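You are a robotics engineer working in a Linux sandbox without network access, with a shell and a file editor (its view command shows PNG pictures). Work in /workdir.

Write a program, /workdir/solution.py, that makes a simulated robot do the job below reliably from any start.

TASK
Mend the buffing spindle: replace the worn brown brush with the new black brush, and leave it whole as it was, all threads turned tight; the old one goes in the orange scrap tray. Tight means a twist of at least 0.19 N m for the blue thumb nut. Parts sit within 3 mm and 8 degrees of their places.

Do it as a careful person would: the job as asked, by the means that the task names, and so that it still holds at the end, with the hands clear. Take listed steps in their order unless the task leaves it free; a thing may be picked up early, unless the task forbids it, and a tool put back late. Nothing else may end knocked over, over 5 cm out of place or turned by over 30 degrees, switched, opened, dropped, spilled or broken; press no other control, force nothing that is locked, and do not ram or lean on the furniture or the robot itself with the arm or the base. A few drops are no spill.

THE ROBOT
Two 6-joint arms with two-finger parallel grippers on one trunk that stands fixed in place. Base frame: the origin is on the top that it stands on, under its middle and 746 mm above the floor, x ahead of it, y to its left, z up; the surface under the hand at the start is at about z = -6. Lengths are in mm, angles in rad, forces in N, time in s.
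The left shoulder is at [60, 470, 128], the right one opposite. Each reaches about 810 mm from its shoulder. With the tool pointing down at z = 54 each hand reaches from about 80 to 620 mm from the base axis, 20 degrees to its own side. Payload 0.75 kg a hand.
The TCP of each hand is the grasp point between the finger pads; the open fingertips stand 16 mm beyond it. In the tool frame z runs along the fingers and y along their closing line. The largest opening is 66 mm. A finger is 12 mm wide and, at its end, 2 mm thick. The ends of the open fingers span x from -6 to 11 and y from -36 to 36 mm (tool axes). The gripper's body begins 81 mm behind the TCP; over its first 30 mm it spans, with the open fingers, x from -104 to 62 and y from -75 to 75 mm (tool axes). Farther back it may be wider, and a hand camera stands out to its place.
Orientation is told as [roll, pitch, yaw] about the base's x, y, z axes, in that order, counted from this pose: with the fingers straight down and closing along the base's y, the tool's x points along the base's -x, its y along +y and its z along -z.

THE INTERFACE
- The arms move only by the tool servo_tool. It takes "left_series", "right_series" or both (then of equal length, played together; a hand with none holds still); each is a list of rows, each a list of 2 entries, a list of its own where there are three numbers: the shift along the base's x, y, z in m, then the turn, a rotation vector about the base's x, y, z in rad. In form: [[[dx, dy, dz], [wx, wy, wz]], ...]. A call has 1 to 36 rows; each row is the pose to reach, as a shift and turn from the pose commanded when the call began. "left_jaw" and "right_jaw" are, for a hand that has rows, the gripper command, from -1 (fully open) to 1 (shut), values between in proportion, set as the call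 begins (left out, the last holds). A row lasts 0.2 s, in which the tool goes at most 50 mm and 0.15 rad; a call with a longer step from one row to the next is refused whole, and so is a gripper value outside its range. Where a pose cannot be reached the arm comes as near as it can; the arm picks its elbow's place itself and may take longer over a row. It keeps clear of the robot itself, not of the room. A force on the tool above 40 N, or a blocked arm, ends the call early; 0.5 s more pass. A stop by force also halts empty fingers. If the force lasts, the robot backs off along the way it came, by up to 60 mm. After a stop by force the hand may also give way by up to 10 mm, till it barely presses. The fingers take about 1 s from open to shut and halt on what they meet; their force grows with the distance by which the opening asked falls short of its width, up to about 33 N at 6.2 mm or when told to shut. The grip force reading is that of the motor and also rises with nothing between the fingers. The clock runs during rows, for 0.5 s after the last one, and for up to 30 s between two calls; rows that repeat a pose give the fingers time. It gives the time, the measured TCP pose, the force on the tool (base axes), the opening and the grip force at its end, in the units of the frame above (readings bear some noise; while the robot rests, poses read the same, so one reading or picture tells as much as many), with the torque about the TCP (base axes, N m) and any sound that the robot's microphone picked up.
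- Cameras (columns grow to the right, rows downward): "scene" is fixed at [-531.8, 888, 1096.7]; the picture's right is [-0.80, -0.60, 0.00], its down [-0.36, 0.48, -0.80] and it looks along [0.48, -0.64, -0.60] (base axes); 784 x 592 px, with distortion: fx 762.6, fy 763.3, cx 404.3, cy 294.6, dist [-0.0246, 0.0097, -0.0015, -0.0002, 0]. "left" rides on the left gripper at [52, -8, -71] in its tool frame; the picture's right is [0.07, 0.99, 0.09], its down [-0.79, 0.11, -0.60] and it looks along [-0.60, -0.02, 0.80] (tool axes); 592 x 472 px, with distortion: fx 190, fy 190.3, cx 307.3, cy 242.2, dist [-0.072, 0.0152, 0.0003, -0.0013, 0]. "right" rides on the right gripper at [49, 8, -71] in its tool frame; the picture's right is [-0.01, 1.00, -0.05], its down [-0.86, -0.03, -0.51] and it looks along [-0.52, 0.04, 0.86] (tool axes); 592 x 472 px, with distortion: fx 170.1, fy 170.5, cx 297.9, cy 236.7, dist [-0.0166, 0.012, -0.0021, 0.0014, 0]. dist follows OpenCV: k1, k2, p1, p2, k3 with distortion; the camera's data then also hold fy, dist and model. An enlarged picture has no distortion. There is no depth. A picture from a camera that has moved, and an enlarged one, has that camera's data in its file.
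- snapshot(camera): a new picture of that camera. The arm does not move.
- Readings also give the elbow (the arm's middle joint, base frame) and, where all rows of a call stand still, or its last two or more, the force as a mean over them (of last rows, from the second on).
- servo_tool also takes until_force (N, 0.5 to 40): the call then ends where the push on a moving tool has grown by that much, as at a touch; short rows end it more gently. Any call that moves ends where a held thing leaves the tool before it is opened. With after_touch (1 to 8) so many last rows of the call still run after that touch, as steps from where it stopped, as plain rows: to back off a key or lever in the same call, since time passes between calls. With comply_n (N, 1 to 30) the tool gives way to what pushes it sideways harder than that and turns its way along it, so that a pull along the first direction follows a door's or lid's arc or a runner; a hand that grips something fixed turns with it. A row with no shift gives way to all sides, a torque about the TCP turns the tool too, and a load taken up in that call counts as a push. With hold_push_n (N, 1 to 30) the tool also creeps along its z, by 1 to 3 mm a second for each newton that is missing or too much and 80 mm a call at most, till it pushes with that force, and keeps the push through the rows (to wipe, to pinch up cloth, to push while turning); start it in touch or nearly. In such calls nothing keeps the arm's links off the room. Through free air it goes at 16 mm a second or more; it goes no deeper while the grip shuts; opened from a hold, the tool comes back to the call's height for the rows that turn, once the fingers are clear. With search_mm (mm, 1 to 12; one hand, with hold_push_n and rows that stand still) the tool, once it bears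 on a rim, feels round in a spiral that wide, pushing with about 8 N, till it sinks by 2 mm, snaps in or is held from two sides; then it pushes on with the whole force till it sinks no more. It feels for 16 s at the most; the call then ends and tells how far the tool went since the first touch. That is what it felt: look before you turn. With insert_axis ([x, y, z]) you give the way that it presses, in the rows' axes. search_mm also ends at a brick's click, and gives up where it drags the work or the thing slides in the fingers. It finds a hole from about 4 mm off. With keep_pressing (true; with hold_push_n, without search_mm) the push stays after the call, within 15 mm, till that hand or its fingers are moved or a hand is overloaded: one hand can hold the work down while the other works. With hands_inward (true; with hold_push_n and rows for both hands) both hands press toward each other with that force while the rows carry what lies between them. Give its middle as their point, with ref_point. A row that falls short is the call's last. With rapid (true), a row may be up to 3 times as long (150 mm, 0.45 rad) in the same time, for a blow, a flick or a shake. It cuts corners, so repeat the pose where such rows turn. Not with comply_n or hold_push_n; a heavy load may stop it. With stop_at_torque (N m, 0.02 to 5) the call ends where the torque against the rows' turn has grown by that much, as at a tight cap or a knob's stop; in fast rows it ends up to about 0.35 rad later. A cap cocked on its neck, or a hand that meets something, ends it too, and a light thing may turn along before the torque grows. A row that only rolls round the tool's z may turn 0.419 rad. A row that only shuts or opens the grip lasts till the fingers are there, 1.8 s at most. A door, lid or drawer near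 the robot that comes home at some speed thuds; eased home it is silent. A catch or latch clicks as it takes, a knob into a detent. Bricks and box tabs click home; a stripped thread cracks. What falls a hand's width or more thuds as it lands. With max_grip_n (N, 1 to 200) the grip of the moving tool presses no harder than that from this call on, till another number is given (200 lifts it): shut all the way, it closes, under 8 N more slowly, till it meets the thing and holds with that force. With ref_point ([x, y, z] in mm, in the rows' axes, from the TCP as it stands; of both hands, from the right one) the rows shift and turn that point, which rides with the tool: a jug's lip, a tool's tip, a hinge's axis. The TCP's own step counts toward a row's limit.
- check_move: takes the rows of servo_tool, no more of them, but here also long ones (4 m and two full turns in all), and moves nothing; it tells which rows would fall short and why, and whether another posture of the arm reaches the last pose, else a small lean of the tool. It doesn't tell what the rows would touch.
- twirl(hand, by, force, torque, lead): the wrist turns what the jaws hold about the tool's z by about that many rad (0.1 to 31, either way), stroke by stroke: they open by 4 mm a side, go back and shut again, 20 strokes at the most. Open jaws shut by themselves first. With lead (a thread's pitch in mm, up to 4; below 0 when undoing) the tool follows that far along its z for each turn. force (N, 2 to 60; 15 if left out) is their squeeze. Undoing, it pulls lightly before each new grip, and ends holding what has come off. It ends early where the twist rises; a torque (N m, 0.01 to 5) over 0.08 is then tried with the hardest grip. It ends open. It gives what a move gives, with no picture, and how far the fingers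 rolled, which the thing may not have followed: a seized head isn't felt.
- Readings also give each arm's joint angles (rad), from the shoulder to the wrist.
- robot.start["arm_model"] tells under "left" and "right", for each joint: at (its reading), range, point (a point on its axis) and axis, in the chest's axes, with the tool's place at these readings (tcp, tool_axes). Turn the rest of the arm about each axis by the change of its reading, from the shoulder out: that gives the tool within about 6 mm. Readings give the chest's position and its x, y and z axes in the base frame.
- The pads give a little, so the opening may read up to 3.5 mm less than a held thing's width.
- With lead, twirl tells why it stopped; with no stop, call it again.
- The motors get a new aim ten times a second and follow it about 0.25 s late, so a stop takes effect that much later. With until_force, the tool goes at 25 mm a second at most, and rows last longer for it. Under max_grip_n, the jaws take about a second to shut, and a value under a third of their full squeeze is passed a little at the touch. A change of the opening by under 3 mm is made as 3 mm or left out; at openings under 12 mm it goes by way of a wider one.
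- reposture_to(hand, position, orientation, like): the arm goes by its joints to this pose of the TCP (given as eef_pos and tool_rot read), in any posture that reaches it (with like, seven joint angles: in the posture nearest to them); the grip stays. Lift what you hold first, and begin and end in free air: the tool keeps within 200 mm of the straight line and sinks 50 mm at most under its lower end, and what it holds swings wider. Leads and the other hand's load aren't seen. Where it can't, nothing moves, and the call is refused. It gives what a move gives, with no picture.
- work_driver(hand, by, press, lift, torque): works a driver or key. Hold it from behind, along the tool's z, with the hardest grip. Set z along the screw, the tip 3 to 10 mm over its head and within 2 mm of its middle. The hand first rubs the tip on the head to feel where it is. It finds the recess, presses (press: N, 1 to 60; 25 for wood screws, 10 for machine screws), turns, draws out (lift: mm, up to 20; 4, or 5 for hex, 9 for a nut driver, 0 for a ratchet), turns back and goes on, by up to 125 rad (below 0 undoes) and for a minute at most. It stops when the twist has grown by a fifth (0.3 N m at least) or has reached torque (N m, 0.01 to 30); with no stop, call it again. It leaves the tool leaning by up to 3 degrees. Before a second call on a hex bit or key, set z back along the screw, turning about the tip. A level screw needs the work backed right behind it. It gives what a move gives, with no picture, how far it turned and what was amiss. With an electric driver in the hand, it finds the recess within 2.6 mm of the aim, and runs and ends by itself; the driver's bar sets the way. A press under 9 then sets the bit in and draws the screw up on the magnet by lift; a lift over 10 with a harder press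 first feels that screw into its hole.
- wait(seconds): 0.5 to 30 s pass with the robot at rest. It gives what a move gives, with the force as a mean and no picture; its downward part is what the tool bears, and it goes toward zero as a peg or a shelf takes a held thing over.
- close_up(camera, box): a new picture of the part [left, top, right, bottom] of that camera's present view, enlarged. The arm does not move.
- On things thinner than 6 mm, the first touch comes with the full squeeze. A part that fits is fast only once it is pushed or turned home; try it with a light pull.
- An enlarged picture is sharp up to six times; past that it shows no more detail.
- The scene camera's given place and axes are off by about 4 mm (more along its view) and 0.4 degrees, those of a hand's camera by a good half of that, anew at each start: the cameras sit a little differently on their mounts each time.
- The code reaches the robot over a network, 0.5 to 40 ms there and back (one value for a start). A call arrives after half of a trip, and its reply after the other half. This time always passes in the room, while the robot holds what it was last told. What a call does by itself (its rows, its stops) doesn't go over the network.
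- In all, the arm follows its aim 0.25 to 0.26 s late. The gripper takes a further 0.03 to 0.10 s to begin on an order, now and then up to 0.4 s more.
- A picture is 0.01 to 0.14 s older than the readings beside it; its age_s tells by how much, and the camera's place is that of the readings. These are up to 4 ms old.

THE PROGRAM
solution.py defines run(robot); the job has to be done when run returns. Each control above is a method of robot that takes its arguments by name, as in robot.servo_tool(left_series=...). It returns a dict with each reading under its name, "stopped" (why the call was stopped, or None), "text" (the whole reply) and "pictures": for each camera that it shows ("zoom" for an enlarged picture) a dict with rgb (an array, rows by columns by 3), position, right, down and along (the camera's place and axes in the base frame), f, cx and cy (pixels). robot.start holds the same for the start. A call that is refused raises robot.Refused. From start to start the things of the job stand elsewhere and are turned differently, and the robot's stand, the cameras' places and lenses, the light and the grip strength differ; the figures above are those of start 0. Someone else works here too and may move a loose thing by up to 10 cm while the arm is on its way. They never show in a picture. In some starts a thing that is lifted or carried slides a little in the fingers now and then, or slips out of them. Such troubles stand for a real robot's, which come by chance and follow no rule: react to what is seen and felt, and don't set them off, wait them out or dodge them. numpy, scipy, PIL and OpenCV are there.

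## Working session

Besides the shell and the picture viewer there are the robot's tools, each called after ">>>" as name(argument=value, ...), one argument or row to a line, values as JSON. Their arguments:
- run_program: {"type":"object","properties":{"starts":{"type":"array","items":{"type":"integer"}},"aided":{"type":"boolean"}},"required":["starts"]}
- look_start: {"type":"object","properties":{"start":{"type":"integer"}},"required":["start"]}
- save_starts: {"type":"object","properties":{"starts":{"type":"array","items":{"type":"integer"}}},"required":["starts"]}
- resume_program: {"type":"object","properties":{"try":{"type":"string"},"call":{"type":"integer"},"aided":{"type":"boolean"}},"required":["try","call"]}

Start 0 reads:
clock: 0.0
left_eef_pos: [283.0, 54.5, 275.9]
left_tool_rot: [0.016, 0.007, -0.007]
left_wrist_force: [-0.7, 0.4, -0.6]
left_moment: [0.01, -0.03, 0.03]
left_width: 66.0
left_grasp_force: 0.1
left_joint angles: [1.079, 0.506, 0.0, 0.674, 0.0, 1.979, 1.072]
left_elbow: [153.1, 296.0, 361.9]
right_eef_pos: [290.3, -201.9, 306.6]
right_tool_rot: [-0.012, 0.007, 0.003]
right_wrist_force: [-0.4, 0.0, 0.7]
right_moment: [0.0, -0.02, -0.02]
right_width: 66.0
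right_grasp_force: 0.1
right_joint angles: [0.862, 0.024, 0.0, 1.276, -0.002, 1.855, 0.857]
right_elbow: [103.9, -419.0, 426.1]
chest position: [0.1, 0.1, 127.9]
chest axes: [[1.0, -0.0001, 0.0], [0.0001, 1.0, 0.0], [0.0, 0.0, 1.0]]
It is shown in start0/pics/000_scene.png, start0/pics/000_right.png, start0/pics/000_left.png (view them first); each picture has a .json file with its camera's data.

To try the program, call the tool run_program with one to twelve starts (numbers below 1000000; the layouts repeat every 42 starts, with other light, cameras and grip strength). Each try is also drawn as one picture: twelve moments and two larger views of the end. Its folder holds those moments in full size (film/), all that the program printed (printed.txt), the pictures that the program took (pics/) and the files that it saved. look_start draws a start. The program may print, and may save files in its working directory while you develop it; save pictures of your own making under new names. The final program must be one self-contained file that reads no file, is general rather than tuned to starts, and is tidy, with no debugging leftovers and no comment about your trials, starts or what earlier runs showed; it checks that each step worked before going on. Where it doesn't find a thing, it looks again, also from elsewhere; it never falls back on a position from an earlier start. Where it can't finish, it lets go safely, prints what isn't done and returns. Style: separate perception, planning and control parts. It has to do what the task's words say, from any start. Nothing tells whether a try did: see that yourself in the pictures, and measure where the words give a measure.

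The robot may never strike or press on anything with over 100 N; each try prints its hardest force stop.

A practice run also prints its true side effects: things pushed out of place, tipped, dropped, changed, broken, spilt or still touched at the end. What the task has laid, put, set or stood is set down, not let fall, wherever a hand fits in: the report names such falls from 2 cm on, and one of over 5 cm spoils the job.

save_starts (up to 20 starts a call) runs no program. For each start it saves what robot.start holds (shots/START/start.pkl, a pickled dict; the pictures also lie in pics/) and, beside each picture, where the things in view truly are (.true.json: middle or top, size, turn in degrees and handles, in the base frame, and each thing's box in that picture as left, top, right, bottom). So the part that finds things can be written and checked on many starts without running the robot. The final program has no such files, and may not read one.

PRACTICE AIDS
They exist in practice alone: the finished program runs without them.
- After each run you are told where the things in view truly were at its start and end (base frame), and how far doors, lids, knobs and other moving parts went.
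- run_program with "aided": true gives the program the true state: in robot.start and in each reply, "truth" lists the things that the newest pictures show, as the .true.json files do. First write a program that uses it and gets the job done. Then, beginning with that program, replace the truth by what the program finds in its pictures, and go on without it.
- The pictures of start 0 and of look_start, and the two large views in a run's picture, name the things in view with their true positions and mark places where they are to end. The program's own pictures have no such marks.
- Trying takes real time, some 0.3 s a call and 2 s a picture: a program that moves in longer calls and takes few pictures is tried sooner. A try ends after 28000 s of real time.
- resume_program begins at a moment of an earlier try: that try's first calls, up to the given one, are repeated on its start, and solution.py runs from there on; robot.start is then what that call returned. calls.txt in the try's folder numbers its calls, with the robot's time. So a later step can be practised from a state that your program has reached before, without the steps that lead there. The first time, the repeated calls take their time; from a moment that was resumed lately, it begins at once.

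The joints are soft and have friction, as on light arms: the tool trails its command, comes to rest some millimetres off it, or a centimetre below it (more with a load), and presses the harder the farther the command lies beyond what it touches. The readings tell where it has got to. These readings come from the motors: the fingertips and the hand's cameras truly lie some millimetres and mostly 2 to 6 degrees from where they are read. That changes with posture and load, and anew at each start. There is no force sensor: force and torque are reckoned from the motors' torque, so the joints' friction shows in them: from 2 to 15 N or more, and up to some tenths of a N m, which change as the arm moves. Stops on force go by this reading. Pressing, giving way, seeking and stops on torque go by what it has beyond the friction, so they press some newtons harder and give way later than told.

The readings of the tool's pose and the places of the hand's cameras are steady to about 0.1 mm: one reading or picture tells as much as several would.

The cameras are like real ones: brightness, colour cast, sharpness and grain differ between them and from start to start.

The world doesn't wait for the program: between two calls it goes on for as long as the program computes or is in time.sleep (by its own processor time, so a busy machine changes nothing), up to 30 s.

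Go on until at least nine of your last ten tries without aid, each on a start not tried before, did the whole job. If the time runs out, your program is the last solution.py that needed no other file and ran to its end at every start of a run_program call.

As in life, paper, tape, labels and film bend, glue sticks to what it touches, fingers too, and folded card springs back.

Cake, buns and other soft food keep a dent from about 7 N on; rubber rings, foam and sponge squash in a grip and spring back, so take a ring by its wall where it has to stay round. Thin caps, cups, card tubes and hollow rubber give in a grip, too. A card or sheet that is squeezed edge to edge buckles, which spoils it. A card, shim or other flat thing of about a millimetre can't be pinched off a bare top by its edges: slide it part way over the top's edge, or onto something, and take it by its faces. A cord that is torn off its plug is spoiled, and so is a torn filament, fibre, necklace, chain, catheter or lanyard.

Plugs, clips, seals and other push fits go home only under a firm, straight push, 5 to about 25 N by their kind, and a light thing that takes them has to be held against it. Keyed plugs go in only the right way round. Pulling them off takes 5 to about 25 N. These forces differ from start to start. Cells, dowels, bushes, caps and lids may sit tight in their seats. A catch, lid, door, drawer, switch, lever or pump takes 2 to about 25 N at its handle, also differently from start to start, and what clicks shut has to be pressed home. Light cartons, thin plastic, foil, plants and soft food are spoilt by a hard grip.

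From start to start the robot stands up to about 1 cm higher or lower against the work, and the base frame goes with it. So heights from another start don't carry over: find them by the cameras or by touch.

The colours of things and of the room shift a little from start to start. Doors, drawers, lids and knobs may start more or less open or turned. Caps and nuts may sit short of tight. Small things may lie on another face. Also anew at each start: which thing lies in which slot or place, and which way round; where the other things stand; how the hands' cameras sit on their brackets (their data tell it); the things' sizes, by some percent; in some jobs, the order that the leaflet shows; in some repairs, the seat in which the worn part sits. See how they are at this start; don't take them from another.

```bash
cd /workdir; ls -laR . | head -50; cat start0/pics/*.json; nproc; python3 --version
```

```text
.:
total 16
drwxr-xr-x  4 agent agent 4096 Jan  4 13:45 .
drwxr-xr-x 22 root  root  4096 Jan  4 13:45 ..
drwxr-xr-x  2 agent agent 4096 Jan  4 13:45 pics
drwxr-xr-x  3 agent agent 4096 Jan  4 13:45 start0

./pics:
total 8
drwxr-xr-x 2 agent agent 4096 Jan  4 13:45 .
drwxr-xr-x 4 agent agent 4096 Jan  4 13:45 ..

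./start0:
total 12
drwxr-xr-x 3 agent agent 4096 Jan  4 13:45 .
drwxr-xr-x 4 agent agent 4096 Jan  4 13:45 ..
drwxr-xr-x 2 agent agent 4096 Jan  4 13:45 pics

./start0/pics:
total 1344
drwxr-xr-x 2 agent agent   4096 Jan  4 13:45 .
drwxr-xr-x 3 agent agent   4096 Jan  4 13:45 ..
-rw-r--r-- 1 agent agent    271 Jan  1  1970 000_left.json
-rw-r--r-- 1 agent agent 363384 Jan  1  1970 000_left.png
-rw-r--r-- 1 agent agent    274 Jan  1  1970 000_right.json
-rw-r--r-- 1 agent agent 373474 Jan  1  1970 000_right.png
-rw-r--r-- 1 agent agent    278 Jan  1  1970 000_scene.json
-rw-r--r-- 1 agent agent 611239 Jan  1  1970 000_scene.png
{"position": [230.5, 45.6, 347.0], "right": [-0.0666, 0.9953, -0.0706], "down": [0.798, 0.0956, 0.595], "along": [0.599, -0.0167, -0.8006], "f": 190.0, "cx": 307.3, "cy": 242.2, "fy": 190.3, "dist": [-0.072, 0.0152, 0.0003, -0.0013, 0], "model": "radial", "age_s": 0.122}{"position": [242.5, -193.8, 378.3], "right": [0.0075, 0.9993, 0.0366], "down": [0.8599, -0.0251, 0.5098], "along": [0.5104, 0.0276, -0.8595], "f": 170.1, "cx": 297.9, "cy": 236.7, "fy": 170.5, "dist": [-0.0166, 0.012, -0.0021, 0.0014, 0], "model": "radial", "age_s": 0.123}{"position": [-531.8, 888.0, 1096.7], "right": [-0.7973, -0.6035, 0.0], "down": [-0.3599, 0.4754, -0.8028], "along": [0.4845, -0.6401, -0.5963], "f": 762.6, "cx": 404.3, "cy": 294.6, "fy": 763.3, "dist": [-0.0246, 0.0097, -0.0015, -0.0002, 0], "model": "radial", "age_s": 0.105}2
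Python 3.13.15
```

View /workdir/start0/pics/000_scene.png

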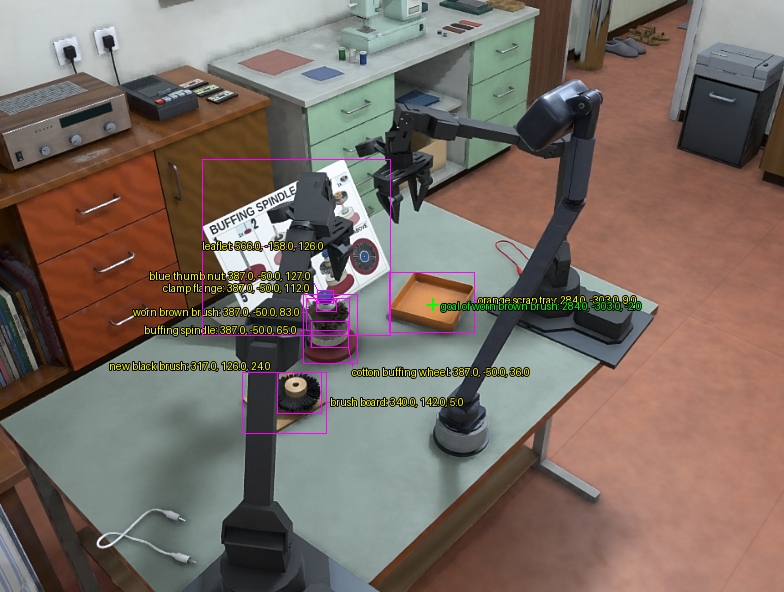

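View /workdir/start0/pics/000_right.png

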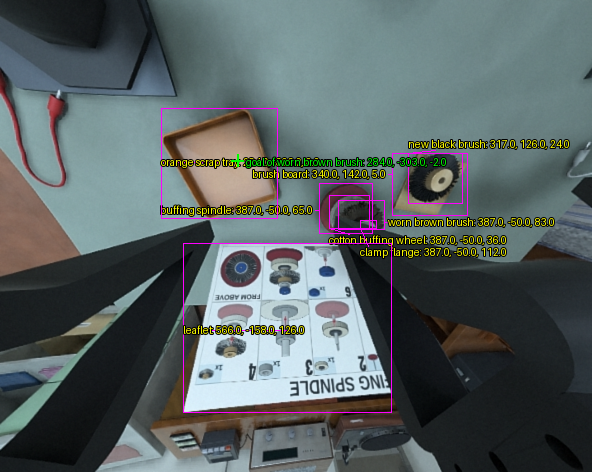

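View /workdir/start0/pics/000_left.png

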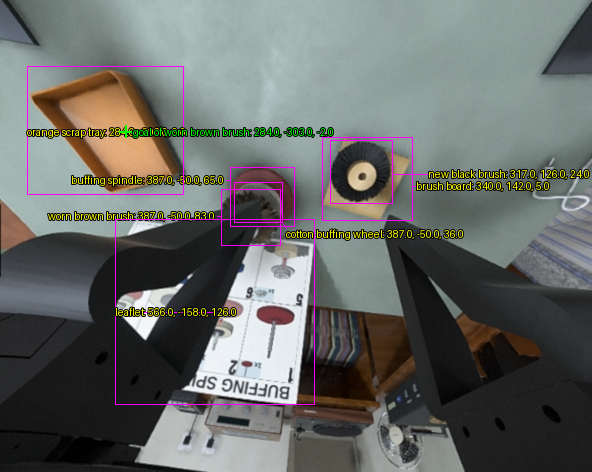

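>>> save_starts(
  starts=[0,1,2,3,4,5,6,7,8,9,10,11,12,13,14,15,16,17,18,19],
)

```text
shots/0: start.pkl, pics/000_scene.true.json, pics/000_right.true.json, pics/000_left.true.json
shots/1: start.pkl, pics/000_scene.true.json, pics/000_right.true.json, pics/000_left.true.json
shots/2: start.pkl, pics/000_scene.true.json, pics/000_right.true.json, pics/000_left.true.json
shots/3: start.pkl, pics/000_scene.true.json, pics/000_right.true.json, pics/000_left.true.json
shots/4: start.pkl, pics/000_scene.true.json, pics/000_right.true.json, pics/000_left.true.json
shots/5: start.pkl, pics/000_scene.true.json, pics/000_right.true.json, pics/000_left.true.json
shots/6: start.pkl, pics/000_scene.true.json, pics/000_right.true.json, pics/000_left.true.json
shots/7: start.pkl, pics/000_scene.true.json, pics/000_right.true.json, pics/000_left.true.json
shots/8: start.pkl, pics/000_scene.true.json, pics/000_right.true.json, pics/000_left.true.json
shots/9: start.pkl, pics/000_scene.true.json, pics/000_right.true.json, pics/000_left.true.json
shots/10: start.pkl, pics/000_scene.true.json, pics/000_right.true.json, pics/000_left.true.json
shots/11: start.pkl, pics/000_scene.true.json, pics/000_right.true.json, pics/000_left.true.json
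shots/12: start.pkl, pics/000_scene.true.json, pics/000_right.true.json, pics/000_left.true.json
shots/13: start.pkl, pics/000_scene.true.json, pics/000_right.true.json, pics/000_left.true.json
shots/14: start.pkl, pics/000_scene.true.json, pics/000_right.true.json, pics/000_left.true.json
shots/15: start.pkl, pics/000_scene.true.json, pics/000_right.true.json, pics/000_left.true.json
shots/16: start.pkl, pics/000_scene.true.json, pics/000_right.true.json, pics/000_left.true.json
shots/17: start.pkl, pics/000_scene.true.json, pics/000_right.true.json, pics/000_left.true.json
shots/18: start.pkl, pics/000_scene.true.json, pics/000_right.true.json, pics/000_left.true.json
shots/19: start.pkl, pics/000_scene.true.json, pics/000_right.true.json, pics/000_left.true.json
```

```bash
cd /workdir; ls -R shots/0; cat shots/0/pics/000_scene.true.json; python3 -c "
import pickle
d=pickle.load(open('shots/0/start.pkl','rb'))
for k,v in d.items():
    if k=='pictures':
        for c,p in v.items(): print(c,{a:(b if a!='rgb' else b.shape) for a,b in p.items()})
    else: print(k,':',v)
"
```

```text
shots/0:
pics
start.pkl

shots/0/pics:
000_left.json
000_left.png
000_left.true.json
000_right.json
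000_right.png
000_right.true.json
000_scene.json
000_scene.png
000_scene.true.json
{"time_s": 0.0, "things": [{"name": "buffing spindle", "centre": [387.0, -50.0, 65.0], "size": [125.0, 125.0, 142.0], "yaw": -119.0, "tilt": 0, "foot_top_z": [-6.0, 135.0], "box": [303, 294, 357, 363]}, {"name": "cotton buffing wheel", "centre": [387.0, -50.0, 36.0], "size": [91.0, 91.0, 28.0], "yaw": -119.0, "tilt": 0, "foot_top_z": [22.0, 50.0], "box": [311, 321, 348, 347]}, {"name": "new black brush", "centre": [317.0, 126.0, 24.0], "size": [96.0, 96.0, 43.0], "yaw": -168.0, "tilt": 1, "foot_top_z": [1.0, 47.0], "box": [277, 372, 321, 413]}, {"name": "clamp flange", "centre": [387.0, -50.0, 112.0], "size": [42.0, 42.0, 13.0], "yaw": -119.0, "tilt": 0, "foot_top_z": [105.0, 118.0], "box": [316, 300, 336, 311]}, {"name": "blue thumb nut", "centre": [387.0, -50.0, 127.0], "size": [34.0, 34.0, 16.0], "yaw": -119.0, "tilt": 0, "foot_top_z": [119.0, 135.0], "box": [317, 290, 333, 303]}, {"name": "worn brown brush", "centre": [387.0, -50.0, 83.0], "size": [96.0, 96.0, 43.0], "yaw": -119.0, "tilt": 0, "foot_top_z": [62.0, 105.0], "box": [306, 298, 349, 330]}, {"name": "scrap", "top": [284.0, -303.0, -2.0], "size": [156.0, 153.0], "yaw": -76.0}, {"name": "brush board", "centre": [340.0, 142.0, 5.0], "size": [123.0, 123.0, 22.0], "yaw": -102.0, "tilt": 0, "foot_top_z": [-6.0, 16.0], "box": [242, 372, 326, 433]}, {"name": "orange scrap tray", "centre": [284.0, -303.0, 9.0], "size": [161.0, 159.0, 30.0], "yaw": -76.0, "tilt": 0, "foot_top_z": [-6.0, 24.0], "box": [389, 272, 474, 332]}, {"name": "leaflet", "centre": [566.0, -158.0, 126.0], "size": [420.0, 193.0, 265.0], "yaw": -94.0, "tilt": 0, "foot_top_z": [-6.0, 259.0], "box": [202, 159, 390, 335]}]}stopped : None
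text : clock: 0.0
left_eef_pos: [283.0, 54.5, 275.9]
left_tool_rot: [0.016, 0.007, -0.007]
left_wrist_force: [-0.7, 0.4, -0.6]
left_moment: [0.01, -0.03, 0.03]
left_width: 66.0
left_grasp_force: 0.1
left_joint angles: [1.079, 0.506, 0.0, 0.674, 0.0, 1.979, 1.072]
left_elbow: [153.1, 296.0, 361.9]
right_eef_pos: [290.3, -201.9, 306.6]
right_tool_rot: [-0.012, 0.007, 0.003]
right_wrist_force: [-0.4, 0.0, 0.7]
right_moment: [0.0, -0.02, -0.02]
right_width: 66.0
right_grasp_force: 0.1
right_joint angles: [0.862, 0.024, 0.0, 1.276, -0.002, 1.855, 0.857]
right_elbow: [103.9, -419.0, 426.1]
chest position: [0.1, 0.1, 127.9]
chest axes: [[1.0, -0.0001, 0.0], [0.0001, 1.0, 0.0], [0.0, 0.0, 1.0]]
clock : 0.0
left_eef_pos : [283.0, 54.5, 275.9]
left_tool_rot : [0.016, 0.007, -0.007]
left_wrist_force : [-0.7, 0.4, -0.6]
left_moment : [0.01, -0.03, 0.03]
left_width : 66.0
left_grasp_force : 0.1
left_joint angles : [1.079, 0.506, 0.0, 0.674, 0.0, 1.979, 1.072]
left_elbow : [153.1, 296.0, 361.9]
right_eef_pos : [290.3, -201.9, 306.6]
right_tool_rot : [-0.012, 0.007, 0.003]
right_wrist_force : [-0.4, 0.0, 0.7]
right_moment : [0.0, -0.02, -0.02]
right_width : 66.0
right_grasp_force : 0.1
right_joint angles : [0.862, 0.024, 0.0, 1.276, -0.002, 1.855, 0.857]
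right_elbow : [103.9, -419.0, 426.1]
chest position : [0.1, 0.1, 127.9]
chest axes : [[1.0, -0.0001, 0.0], [0.0001, 1.0, 0.0], [0.0, 0.0, 1.0]]
scene {'position': array([-531.8,  888. , 1096.7]), 'right': array([-0.7973, -0.6035,  0.    ]), 'down': array([-0.3599,  0.4754, -0.8028]), 'along': array([ 0.4845, -0.6401, -0.5963]), 'f': 762.6, 'cx': 404.3, 'cy': 294.6, 'fy': 763.3, 'dist': array([-0.0246,  0.0097, -0.0015, -0.0002,  0.    ]), 'model': 'radial', 'age_s': 0.105, 'rgb': (592, 784, 3)}
right {'position': array([ 242.5, -193.8,  378.3]), 'right': array([0.0075, 0.9993, 0.0366]), 'down': array([ 0.8599, -0.0251,  0.5098]), 'along': array([ 0.5104,  0.0276, -0.8595]), 'f': 170.1, 'cx': 297.9, 'cy': 236.7, 'fy': 170.5, 'dist': array([-0.0166,  0.012 , -0.0021,  0.0014,  0.    ]), 'model': 'radial', 'age_s': 0.123, 'rgb': (472, 592, 3)}
left {'position': array([230.5,  45.6, 347. ]), 'right': array([-0.0666,  0.9953, -0.0706]), 'down': array([0.798 , 0.0956, 0.595 ]), 'along': array([ 0.599 , -0.0167, -0.8006]), 'f': 190.0, 'cx': 307.3, 'cy': 242.2, 'fy': 190.3, 'dist': array([-0.072 ,  0.0152,  0.0003, -0.0013,  0.    ]), 'model': 'radial', 'age_s': 0.122, 'rgb': (472, 592, 3)}
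arm_model : {'left': {'at': [1.07826, 0.50597, 0.00017, 0.6744, 0.00017, 1.97868, 1.07111], 'range': [[-3.05433, 3.05433], [-1.81514, 1.22173], [0.0, 0.0], [0.03491, 3.10669], [-3.05433, 3.05433], [-1.8326, 2.19911], [-3.05433, 3.05433]], 'point': [[60.0, 470.0, -48.0], [60.0, 470.0, 0.0], [60.0, 470.0, 0.0], [153.4, 296.0, 233.6], [240.8, 133.0, 309.7], [284.5, 51.5, 347.7], [283.7, 53.1, 243.0]], 'axis': [[0.0, 0.0, -1.0], [0.8812, 0.4728, 0.0], [0.0, 0.0, 0.0], [0.8812, 0.4728, 0.0], [-0.4372, 0.8149, -0.3805], [0.8812, 0.4727, -0.0002], [0.0085, -0.0153, 0.9998]], 'slides': [False, False, False, False, False, False, False], 'tcp': [282.9, 54.6, 148.0], 'tool_axes': [[-0.9999, 0.0065, 0.0078], [0.0066, 0.9999, 0.0153], [-0.0077, 0.0153, -0.9999]]}, 'right': {'at': [0.86202, 0.02513, 0.0, 1.27584, -0.00157, 1.85459, 0.85748], 'range': [[-3.05433, 3.05433], [-1.81514, 1.22173], [0.0, 0.0], [0.03491, 3.10669], [-3.05433, 3.05433], [-1.8326, 2.19911], [-3.05433, 3.05433]], 'point': [[60.0, -470.0, -48.0], [60.0, -470.0, 0.0], [60.0, -470.0, 0.0], [103.7, -419.1, 298.4], [229.1, -272.8, 351.8], [291.9, -199.6, 378.4], [291.0, -200.8, 273.7]], 'axis': [[0.0, 0.0, 1.0], [-0.7591, 0.6509, 0.0], [0.0, 0.0, 0.0], [-0.7591, 0.6509, 0.0], [0.6274, 0.7317, 0.2666], [-0.7589, 0.6513, -0.0015], [-0.008, -0.0116, -0.9999]], 'slides': [False, False, False, False, False, False, False], 'tcp': [290.4, -201.9, 178.7], 'tool_axes': [[-1.0, -0.0033, 0.0073], [-0.0034, 0.9999, -0.0116], [-0.0072, -0.0116, -0.9999]]}}
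```

>>> save_starts(
  starts=[20,21,22,23,24,25,26,27,28,29,30,31,32,33,34,35,36,37,38,39],
)

```text
shots/20: start.pkl, pics/000_scene.true.json, pics/000_right.true.json, pics/000_left.true.json
shots/21: start.pkl, pics/000_scene.true.json, pics/000_right.true.json, pics/000_left.true.json
shots/22: start.pkl, pics/000_scene.true.json, pics/000_right.true.json, pics/000_left.true.json
shots/23: start.pkl, pics/000_scene.true.json, pics/000_right.true.json, pics/000_left.true.json
shots/24: start.pkl, pics/000_scene.true.json, pics/000_right.true.json, pics/000_left.true.json
shots/25: start.pkl, pics/000_scene.true.json, pics/000_right.true.json, pics/000_left.true.json
shots/26: start.pkl, pics/000_scene.true.json, pics/000_right.true.json, pics/000_left.true.json
shots/27: start.pkl, pics/000_scene.true.json, pics/000_right.true.json, pics/000_left.true.json
shots/28: start.pkl, pics/000_scene.true.json, pics/000_right.true.json, pics/000_left.true.json
shots/29: start.pkl, pics/000_scene.true.json, pics/000_right.true.json, pics/000_left.true.json
shots/30: start.pkl, pics/000_scene.true.json, pics/000_right.true.json, pics/000_left.true.json
shots/31: start.pkl, pics/000_scene.true.json, pics/000_right.true.json, pics/000_left.true.json
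shots/32: start.pkl, pics/000_scene.true.json, pics/000_right.true.json, pics/000_left.true.json
shots/33: start.pkl, pics/000_scene.true.json, pics/000_right.true.json, pics/000_left.true.json
shots/34: start.pkl, pics/000_scene.true.json, pics/000_right.true.json, pics/000_left.true.json
shots/35: start.pkl, pics/000_scene.true.json, pics/000_right.true.json, pics/000_left.true.json
shots/36: start.pkl, pics/000_scene.true.json, pics/000_right.true.json, pics/000_left.true.json
shots/37: start.pkl, pics/000_scene.true.json, pics/000_right.true.json, pics/000_left.true.json
shots/38: start.pkl, pics/000_scene.true.json, pics/000_right.true.json, pics/000_left.true.json
shots/39: start.pkl, pics/000_scene.true.json, pics/000_right.true.json, pics/000_left.true.json
```

>>> save_starts(
  starts=[40,41,42,43,44,45,46,47,48,49,50,51,52,53,54,55,56,57,58,59],
)

```text
shots/40: start.pkl, pics/000_scene.true.json, pics/000_right.true.json, pics/000_left.true.json
shots/41: start.pkl, pics/000_scene.true.json, pics/000_right.true.json, pics/000_left.true.json
shots/42: start.pkl, pics/000_scene.true.json, pics/000_right.true.json, pics/000_left.true.json
shots/43: start.pkl, pics/000_scene.true.json, pics/000_right.true.json, pics/000_left.true.json
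shots/44: start.pkl, pics/000_scene.true.json, pics/000_right.true.json, pics/000_left.true.json
shots/45: start.pkl, pics/000_scene.true.json, pics/000_right.true.json, pics/000_left.true.json
shots/46: start.pkl, pics/000_scene.true.json, pics/000_right.true.json, pics/000_left.true.json
shots/47: start.pkl, pics/000_scene.true.json, pics/000_right.true.json, pics/000_left.true.json
shots/48: start.pkl, pics/000_scene.true.json, pics/000_right.true.json, pics/000_left.true.json
shots/49: start.pkl, pics/000_scene.true.json, pics/000_right.true.json, pics/000_left.true.json
shots/50: start.pkl, pics/000_scene.true.json, pics/000_right.true.json, pics/000_left.true.json
shots/51: start.pkl, pics/000_scene.true.json, pics/000_right.true.json, pics/000_left.true.json
shots/52: start.pkl, pics/000_scene.true.json, pics/000_right.true.json, pics/000_left.true.json
shots/53: start.pkl, pics/000_scene.true.json, pics/000_right.true.json, pics/000_left.true.json
shots/54: start.pkl, pics/000_scene.true.json, pics/000_right.true.json, pics/000_left.true.json
shots/55: start.pkl, pics/000_scene.true.json, pics/000_right.true.json, pics/000_left.true.json
shots/56: start.pkl, pics/000_scene.true.json, pics/000_right.true.json, pics/000_left.true.json
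shots/57: start.pkl, pics/000_scene.true.json, pics/000_right.true.json, pics/000_left.true.json
shots/58: start.pkl, pics/000_scene.true.json, pics/000_right.true.json, pics/000_left.true.json
shots/59: start.pkl, pics/000_scene.true.json, pics/000_right.true.json, pics/000_left.true.json
```

```bash
cd /workdir; cat > tl.py <<'E'
import json,pickle,numpy as np,glob
def truth(s):
    T={}
    for c in ['scene','left','right']:
        for t in json.load(open(f'shots/{s}/pics/000_{c}.true.json'))['things']: T.setdefault(t['name'],t)
    return T
def start(s): return pickle.load(open(f'shots/{s}/start.pkl','rb'))
E
python3 -c "
from tl import *
for s in range(40):
    T=truth(s); d=start(s)
    print(s,'L',d['left_eef_pos'],'R',d['right_eef_pos'],'cam',d['pictures']['scene']['position'])
    print('   ',' | '.join(f\"{n[-9:]} {[int(a) for a in t.get('centre',t.get('top'))]} {[int(a) for a in t['size']]}\" for n,t in sorted(T.items()) if n!='scrap'))
"
```

```text
0 L [283.0, 54.5, 275.9] R [290.3, -201.9, 306.6] cam [-531.8  888.  1096.7]
    thumb nut [387, -50, 127] [34, 34, 16] | ush board [340, 142, 5] [123, 123, 22] | g spindle [387, -50, 65] [125, 125, 142] | mp flange [387, -50, 112] [42, 42, 13] | ing wheel [387, -50, 36] [91, 91, 28] | leaflet [566, -158, 126] [420, 193, 265] | ack brush [317, 126, 24] [96, 96, 43] | crap tray [284, -303, 9] [161, 159, 30] | own brush [387, -50, 83] [96, 96, 43]
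1 L [330.9, 254.8, 271.6] R [290.1, -25.3, 272.4] cam [-430.7 -726.3  673.6]
    thumb nut [274, 140, 133] [35, 35, 16] | ush board [295, 362, 8] [125, 125, 22] | g spindle [274, 140, 69] [127, 127, 144] | mp flange [274, 140, 117] [42, 42, 13] | ing wheel [274, 140, 40] [92, 92, 29] | leaflet [583, 160, 129] [420, 193, 265] | ack brush [328, 352, 28] [98, 98, 44] | crap tray [325, -106, 11] [159, 145, 28] | el spacer [274, 140, 60] [31, 31, 11] | own brush [274, 140, 88] [98, 98, 44]
2 L [339.1, 96.4, 243.3] R [321.2, -144.6, 267.5] cam [-342.7 -656.7  318.9]
    thumb nut [259, 29, 125] [33, 33, 16] | ush board [381, 178, 4] [121, 121, 21] | g spindle [259, 29, 64] [123, 123, 140] | mp flange [259, 29, 110] [41, 41, 13] | ing wheel [259, 29, 36] [89, 89, 28] | leaflet [589, 33, 126] [420, 193, 265] | ack brush [330, 138, 24] [95, 95, 43] | crap tray [361, -247, 9] [180, 151, 30] | el spacer [259, 29, 55] [30, 30, 11] | own brush [259, 29, 82] [95, 95, 43]
3 L [396.9, 469.5, 294.5] R [330.1, -378.2, 300.1] cam [ -586.5 -1113.5  1227.3]Traceback (most recent call last):
  File "<string>", line 6, in <module>
    print('   ',' | '.join(f"{n[-9:]} {[int(a) for a in t.get('centre',t.get('top'))]} {[int(a) for a in t['size']]}" for n,t in sorted(T.items()) if n!='scrap'))
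                ~~~~~~~~~~^^^^^^^^^^^^^^^^^^^^^^^^^^^^^^^^^^^^^^^^^^^^^^^^^^^^^^^^^^^^^^^^^^^^^^^^^^^^^^^^^^^^^^^^^^^^^^^^^^^^^^^^^^^^^^^^^^^^^^^^^^^^^^^^^^^^^^^
  File "<string>", line 6, in <genexpr>
    print('   ',' | '.join(f"{n[-9:]} {[int(a) for a in t.get('centre',t.get('top'))]} {[int(a) for a in t['size']]}" for n,t in sorted(T.items()) if n!='scrap'))
                                                                                                         ~^^^^^^^^
KeyError: 'size'
```

```bash
cd /workdir; python3 -c "
from tl import *
import collections
names=collections.Counter()
for s in range(46):
    T=truth(s); d=start(s)
    names.update(T.keys())
    f=lambda n:[int(a) for a in T[n].get('centre',T[n].get('top',[]))] if n in T else None
    g=lambda n:[int(a) for a in T[n].get('size',[])] if n in T else None
    print(s,'sp',f('buffing spindle'),g('buffing spindle'),'nut',f('blue thumb nut')[2],'old',f('worn brown brush')[2],'cot',(f('cotton buffing wheel') or [0,0,0])[2],'new',f('new black brush'),'tray',f('orange scrap tray'),'leaf',f('leaflet'))
print(names)
print(truth(3))
"
```

```text
0 sp [387, -50, 65] [125, 125, 142] nut 127 old 83 cot 36 new [317, 126, 24] tray [284, -303, 9] leaf [566, -158, 126]
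1 sp [274, 140, 69] [127, 127, 144] nut 133 old 88 cot 40 new [328, 352, 28] tray [325, -106, 11] leaf [583, 160, 129]
2 sp [259, 29, 64] [123, 123, 140] nut 125 old 82 cot 36 new [330, 138, 24] tray [361, -247, 9] leaf [589, 33, 126]
3 sp [238, -66, 74] [132, 132, 149] nut 139 old 93 cot 44 new [297, 65, 31] tray [261, -359, 14] leaf [509, -174, 132]
4 sp [404, 84, 70] [129, 129, 146] nut 135 old 89 cot 40 new [343, 377, 28] tray [304, -99, 12] leaf [595, 159, 129]
5 sp [406, 50, 62] [122, 122, 138] nut 123 old 81 cot 35 new [366, 222, 23] tray [284, -180, 8] leaf [607, 8, 126]
6 sp [215, 85, 67] [122, 122, 139] nut 129 old 85 cot 39 new [309, 337, 27] tray [322, -136, 12] leaf [534, 167, 130]
7 sp [374, 108, 70] [124, 124, 141] nut 132 old 88 cot 42 new [319, 312, 30] tray [393, -67, 16] leaf [588, 127, 132]
8 sp [206, 41, 66] [123, 123, 140] nut 128 old 85 cot 38 new [386, 269, 26] tray [310, -179, 12] leaf [569, -36, 129]
9 sp [284, 26, 65] [130, 130, 148] nut 130 old 84 cot 35 new [318, 242, 22] tray [341, -185, 6] leaf [555, 37, 123]
10 sp [299, 124, 64] [123, 123, 139] nut 128 old 83 cot 36 new [391, 270, 24] tray [335, -124, 9] leaf [612, -9, 127]
11 sp [342, 132, 66] [123, 123, 140] nut 127 old 84 cot 38 new [301, 327, 26] tray [333, -145, 11] leaf [582, 117, 129]
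12 sp [311, -75, 64] [130, 130, 148] nut 130 old 83 cot 34 new [443, 217, 22] tray [344, -304, 5] leaf None
13 sp [346, -41, 64] [127, 127, 145] nut 128 old 83 cot 35 new [409, 194, 22] tray [280, -277, 7] leaf [569, -111, 124]
14 sp [367, 66, 68] [125, 125, 142] nut 131 old 87 cot 40 new [375, 348, 23] tray [343, -122, 11] leaf [581, 123, 130]
15 sp [298, 92, 66] [130, 130, 148] nut 131 old 86 cot 37 new [336, 288, 24] tray [372, -156, 9] leaf [605, 45, 125]
16 sp [258, 52, 65] [122, 122, 139] nut 127 old 83 cot 37 new [402, 251, 25] tray [279, -165, 9] leaf [568, 63, 128]
17 sp [227, -95, 71] [127, 127, 145] nut 134 old 90 cot 42 new [353, 148, 30] tray [269, -317, 13] leaf [549, -163, 131]
18 sp [253, 21, 67] [126, 126, 143] nut 132 old 86 cot 38 new [393, 293, 26] tray [331, -156, 11] leaf [594, 63, 128]
19 sp [278, 125, 64] [125, 125, 143] nut 126 old 82 cot 35 new [267, 351, 23] tray [411, -119, 8] leaf [585, 174, 125]
20 sp [219, 54, 68] [126, 126, 143] nut 131 old 87 cot 40 new [380, 287, 27] tray [294, -118, 13] leaf [589, 122, 129]
21 sp [256, -16, 63] [122, 122, 139] nut 124 old 81 cot 35 new [301, 215, 23] tray [361, -247, 9] leaf [605, -47, 126]
22 sp [274, 82, 73] [130, 130, 148] nut 138 old 92 cot 43 new [419, 320, 30] tray [296, -166, 13] leaf [581, -38, 131]
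23 sp [391, 98, 61] [124, 124, 141] nut 123 old 80 cot 33 new [285, 265, 21] tray [354, -147, 5] leaf [614, 70, 123]
24 sp [353, -23, 69] [122, 122, 139] nut 132 old 87 cot 41 new [415, 161, 29] tray [343, -322, 13] leaf [593, 0, 132]
25 sp [329, -65, 69] [130, 130, 148] nut 135 old 89 cot 40 new [361, 119, 27] tray [368, -252, 10] leaf [579, -128, 128]
26 sp [396, 124, 67] [123, 123, 139] nut 129 old 86 cot 40 new [365, 380, 19] tray [322, -131, 14] leaf [603, 135, 130]
27 sp [286, 69, 66] [125, 125, 142] nut 129 old 84 cot 37 new [431, 281, 25] tray [354, -237, 9] leaf [620, 114, 127]
28 sp [361, 68, 66] [130, 130, 148] nut 132 old 86 cot 37 new [229, 247, 24] tray [314, -146, 8] leaf [578, 41, 125]
29 sp [346, 81, 71] [129, 129, 147] nut 137 old 91 cot 42 new [405, 289, 29] tray [367, -145, 14] leaf [606, -12, 130]
30 sp [258, 137, 73] [130, 130, 148] nut 139 old 92 cot 43 new [361, 330, 31] tray [376, -114, 12] leaf [591, 160, 131]
31 sp [219, -79, 64] [129, 129, 147] nut 128 old 83 cot 34 new [325, 150, 22] tray [298, -290, 6] leaf [574, -170, 123]
32 sp [362, -33, 68] [123, 123, 140] nut 131 old 87 cot 40 new [427, 138, 25] tray [323, -277, 13] leaf [602, 42, 131]
33 sp [354, 87, 67] [123, 123, 139] nut 128 old 86 cot 39 new [288, 295, 28] tray [334, -188, 13] leaf [582, 131, 130]
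34 sp [404, 52, 70] [131, 131, 148] nut 135 old 89 cot 40 new [306, 190, 27] tray [357, -216, 11] leaf [615, 99, 128]
35 sp [326, -15, 72] [130, 130, 148] nut 139 old 91 cot 42 new [358, 231, 29] tray [382, -232, 12] leaf [593, 48, 130]
36 sp [298, 126, 66] [126, 126, 144] nut 131 old 85 cot 37 new [314, 297, 25] tray [362, -153, 8] leaf [592, 117, 126]
37 sp [363, 73, 71] [132, 132, 150] nut 137 old 91 cot 41 new [368, 230, 28] tray [366, -176, 10] leaf [628, -41, 129]
38 sp [334, -107, 65] [123, 123, 140] nut 128 old 84 cot 37 new [349, 36, 25] tray [268, -354, 10] leaf [552, -130, 128]
39 sp [384, 1, 69] [122, 122, 139] nut 132 old 87 cot 41 new [357, 185, 29] tray [348, -224, 15] leaf [614, 145, 132]
40 sp [233, -52, 69] [127, 127, 144] nut 133 old 88 cot 40 new [358, 139, 28] tray [269, -286, 12] leaf [558, -164, 129]
41 sp [368, 54, 67] [122, 122, 139] nut 130 old 85 cot 39 new [231, 247, 23] tray [330, -178, 13] leaf [570, 60, 130]
42 sp [387, -50, 65] [125, 125, 142] nut 127 old 83 cot 36 new [317, 126, 24] tray [284, -303, 9] leaf [566, -158, 126]
43 sp [274, 140, 69] [127, 127, 144] nut 133 old 88 cot 40 new [328, 352, 28] tray None leaf [583, 160, 129]
44 sp [259, 29, 64] [123, 123, 140] nut 125 old 82 cot 36 new [330, 138, 24] tray [361, -247, 9] leaf [589, 33, 126]
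45 sp [238, -66, 74] [132, 132, 149] nut 139 old 93 cot 44 new [297, 65, 31] tray [261, -359, 14] leaf [509, -174, 132]
Counter({'buffing spindle': 46, 'cotton buffing wheel': 46, 'new black brush': 46, 'clamp flange': 46, 'blue thumb nut': 46, 'worn brown brush': 46, 'scrap': 46, 'orange scrap tray': 45, 'leaflet': 45, 'brush board': 40, 'red plug': 29, 'red lead': 28, 'steel spacer': 21, 'white lead': 10, 'white plug': 10})
{'buffing spindle': {'name': 'buffing spindle', 'centre': [238.0, -66.0, 74.0], 'size': [132.0, 132.0, 149.0], 'yaw': -107.0, 'tilt': 0, 'foot_top_z': [-1.0, 148.0], 'box': [353, 341, 411, 413]}, 'cotton buffing wheel': {'name': 'cotton buffing wheel', 'centre': [238.0, -66.0, 44.0], 'size': [96.0, 96.0, 30.0], 'yaw': -107.0, 'tilt': 0, 'foot_top_z': [29.0, 59.0], 'box': [360, 370, 403, 396]}, 'new black brush': {'name': 'new black brush', 'centre': [297.0, 65.0, 31.0], 'size': [102.0, 102.0, 46.0], 'yaw': 64.0, 'tilt': 0, 'foot_top_z': [8.0, 54.0], 'box': [345, 328, 387, 360]}, 'clamp flange': {'name': 'clamp flange', 'centre': [238.0, -66.0, 123.0], 'size': [44.0, 44.0, 14.0], 'yaw': -107.0, 'tilt': 0, 'foot_top_z': [116.0, 130.0], 'box': [371, 348, 391, 360]}, 'blue thumb nut': {'name': 'blue thumb nut', 'centre': [238.0, -66.0, 139.0], 'size': [36.0, 36.0, 17.0], 'yaw': -107.0, 'tilt': 0, 'foot_top_z': [131.0, 148.0], 'box': [373, 338, 389, 352]}, 'worn brown brush': {'name': 'worn brown brush', 'centre': [238.0, -66.0, 93.0], 'size': [102.0, 102.0, 46.0], 'yaw': -107.0, 'tilt': 0, 'foot_top_z': [71.0, 116.0], 'box': [358, 347, 404, 380]}, 'scrap': {'name': 'scrap', 'top': [261.0, -359.0, 3.0], 'size': [158.0, 138.0], 'yaw': -113.0}, 'orange scrap tray': {'name': 'orange scrap tray', 'centre': [261.0, -359.0, 14.0], 'size': [164.0, 144.0, 30.0],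 'yaw': -113.0, 'tilt': 0, 'foot_top_z': [-1.0, 29.0], 'box': [452, 419, 526, 496]}, 'white lead': {'name': 'white lead', 'centre': [295.0, 514.0, 1.0], 'corners': [[347.0, 549.0, 0.0], [226.0, 502.0, 5.0], [231.0, 468.0, 5.0], [355.0, 517.0, 2.0]], 'top_z': 5.0, 'box': [247, 262, 284, 289]}, 'white plug': {'name': 'white plug', 'centre': [214.0, 457.0, 5.0], 'size': [12.0, 12.0, 46.0], 'yaw': -58.0, 'tilt': 90, 'foot_top_z': [-1.0, 11.0], 'box': [247, 288, 256, 298]}, 'leaflet': {'name': 'leaflet', 'centre': [509.0, -174.0, 132.0], 'size': [420.0, 193.0, 265.0], 'yaw': -88.0, 'tilt': 0, 'foot_top_z': [-1.0, 264.0], 'box': [409, 229, 601, 433]}, 'red lead': {'name': 'red lead', 'centre': [221.0, -659.0, 1.0], 'corners': [[276.0, -637.0, 1.0], [142.0, -638.0, 5.0], [157.0, -687.0, 5.0], [278.0, -668.0, 1.0]], 'top_z': 5.0, 'box': [543, 540, 604, 594]}, 'red plug': {'name': 'red plug', 'centre': [121.0, -637.0, 5.0], 'size': [12.0, 12.0, 46.0], 'yaw': 99.0, 'tilt': 90, 'foot_top_z': [-1.0, 11.0], 'box': [524, 579, 544, 594]}}
```

```bash
cd /workdir; mkdir -p v; python3 -c "
from tl import *
from PIL import Image
W=Image.new('RGB',(4*490,3*370))
for i in range(12):
    W.paste(Image.open(f'shots/{i+1}/pics/000_scene.png').resize((490,370)),((i%4)*490,(i//4)*370))
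W.save('v/scenes.png')
"
```

```text
(no output)
```

View /workdir/v/scenes.png

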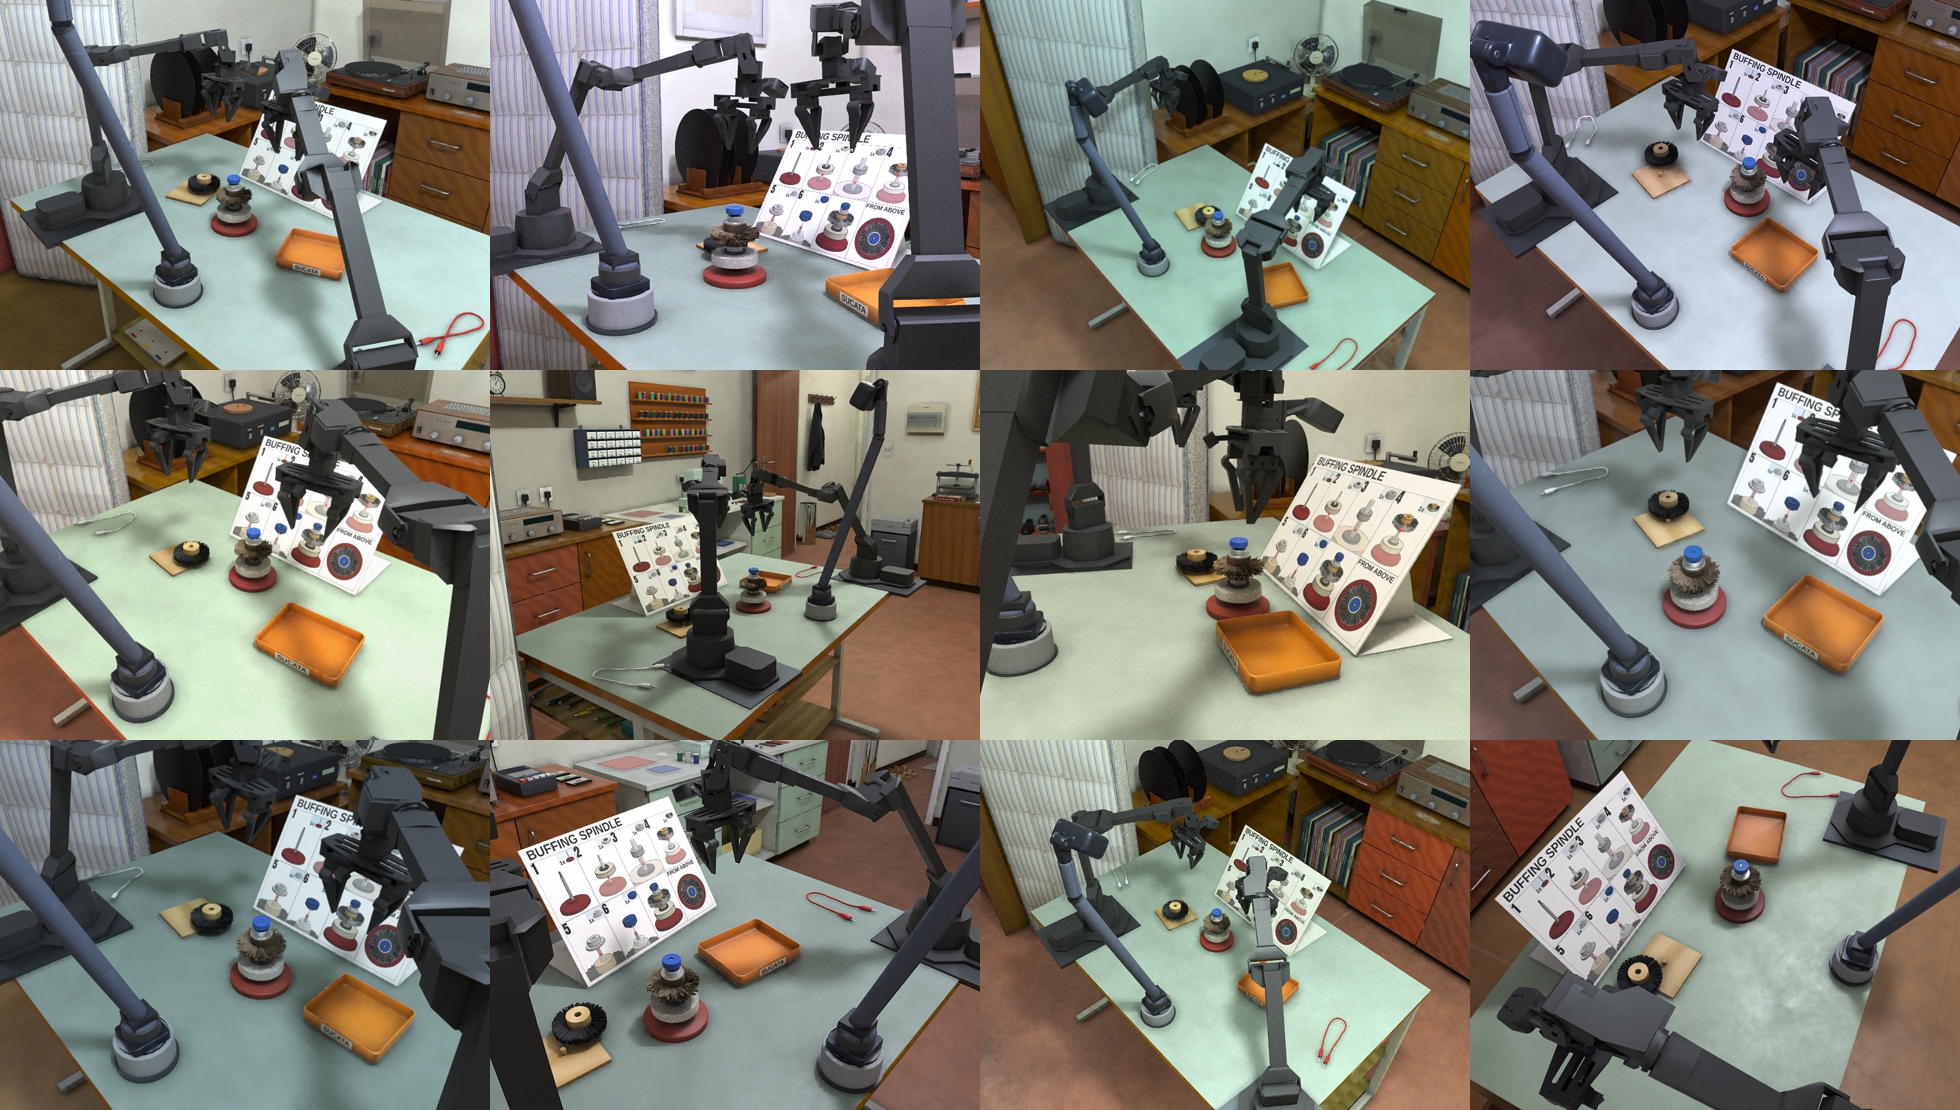

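```bash
cd /workdir; cat > solution.py <<'E'
from PIL import Image
def run(robot):
    s=robot.start
    print(s['truth'])
    tr=s['truth']
    things=tr['scene'] if isinstance(tr,dict) and 'scene' in tr else tr
    if isinstance(things,dict): things=things['things']
    import numpy as np
    p=s['pictures']['scene']
    for t in things:
        if t['name'] in('leaflet','buffing spindle','new black brush','blue thumb nut'):
            c=np.array(t['centre'])-p['position']
            z=c@p['along'];u=p['cx']+p['f']*(c@p['right'])/z;v=p['cy']+p['f']*(c@p['down'])/z
            r=max(t['size'])*0.62*p['f']/z
            if t['name']!='leaflet' and t['name']!='buffing spindle': r*=1.6
            try:
                o=robot.close_up(camera='scene',box=[int(u-r),int(v-r),int(u+r),int(v+r)])
                print(o['text'],{k:(v if k!='rgb' else v.shape) for k,v in o['pictures']['zoom'].items()})
                Image.fromarray(o['pictures']['zoom']['rgb']).save('z_'+t['name'].replace(' ','_')+'.png')
            except robot.Refused as e: print(e)
E
```

```text
(no output)
```

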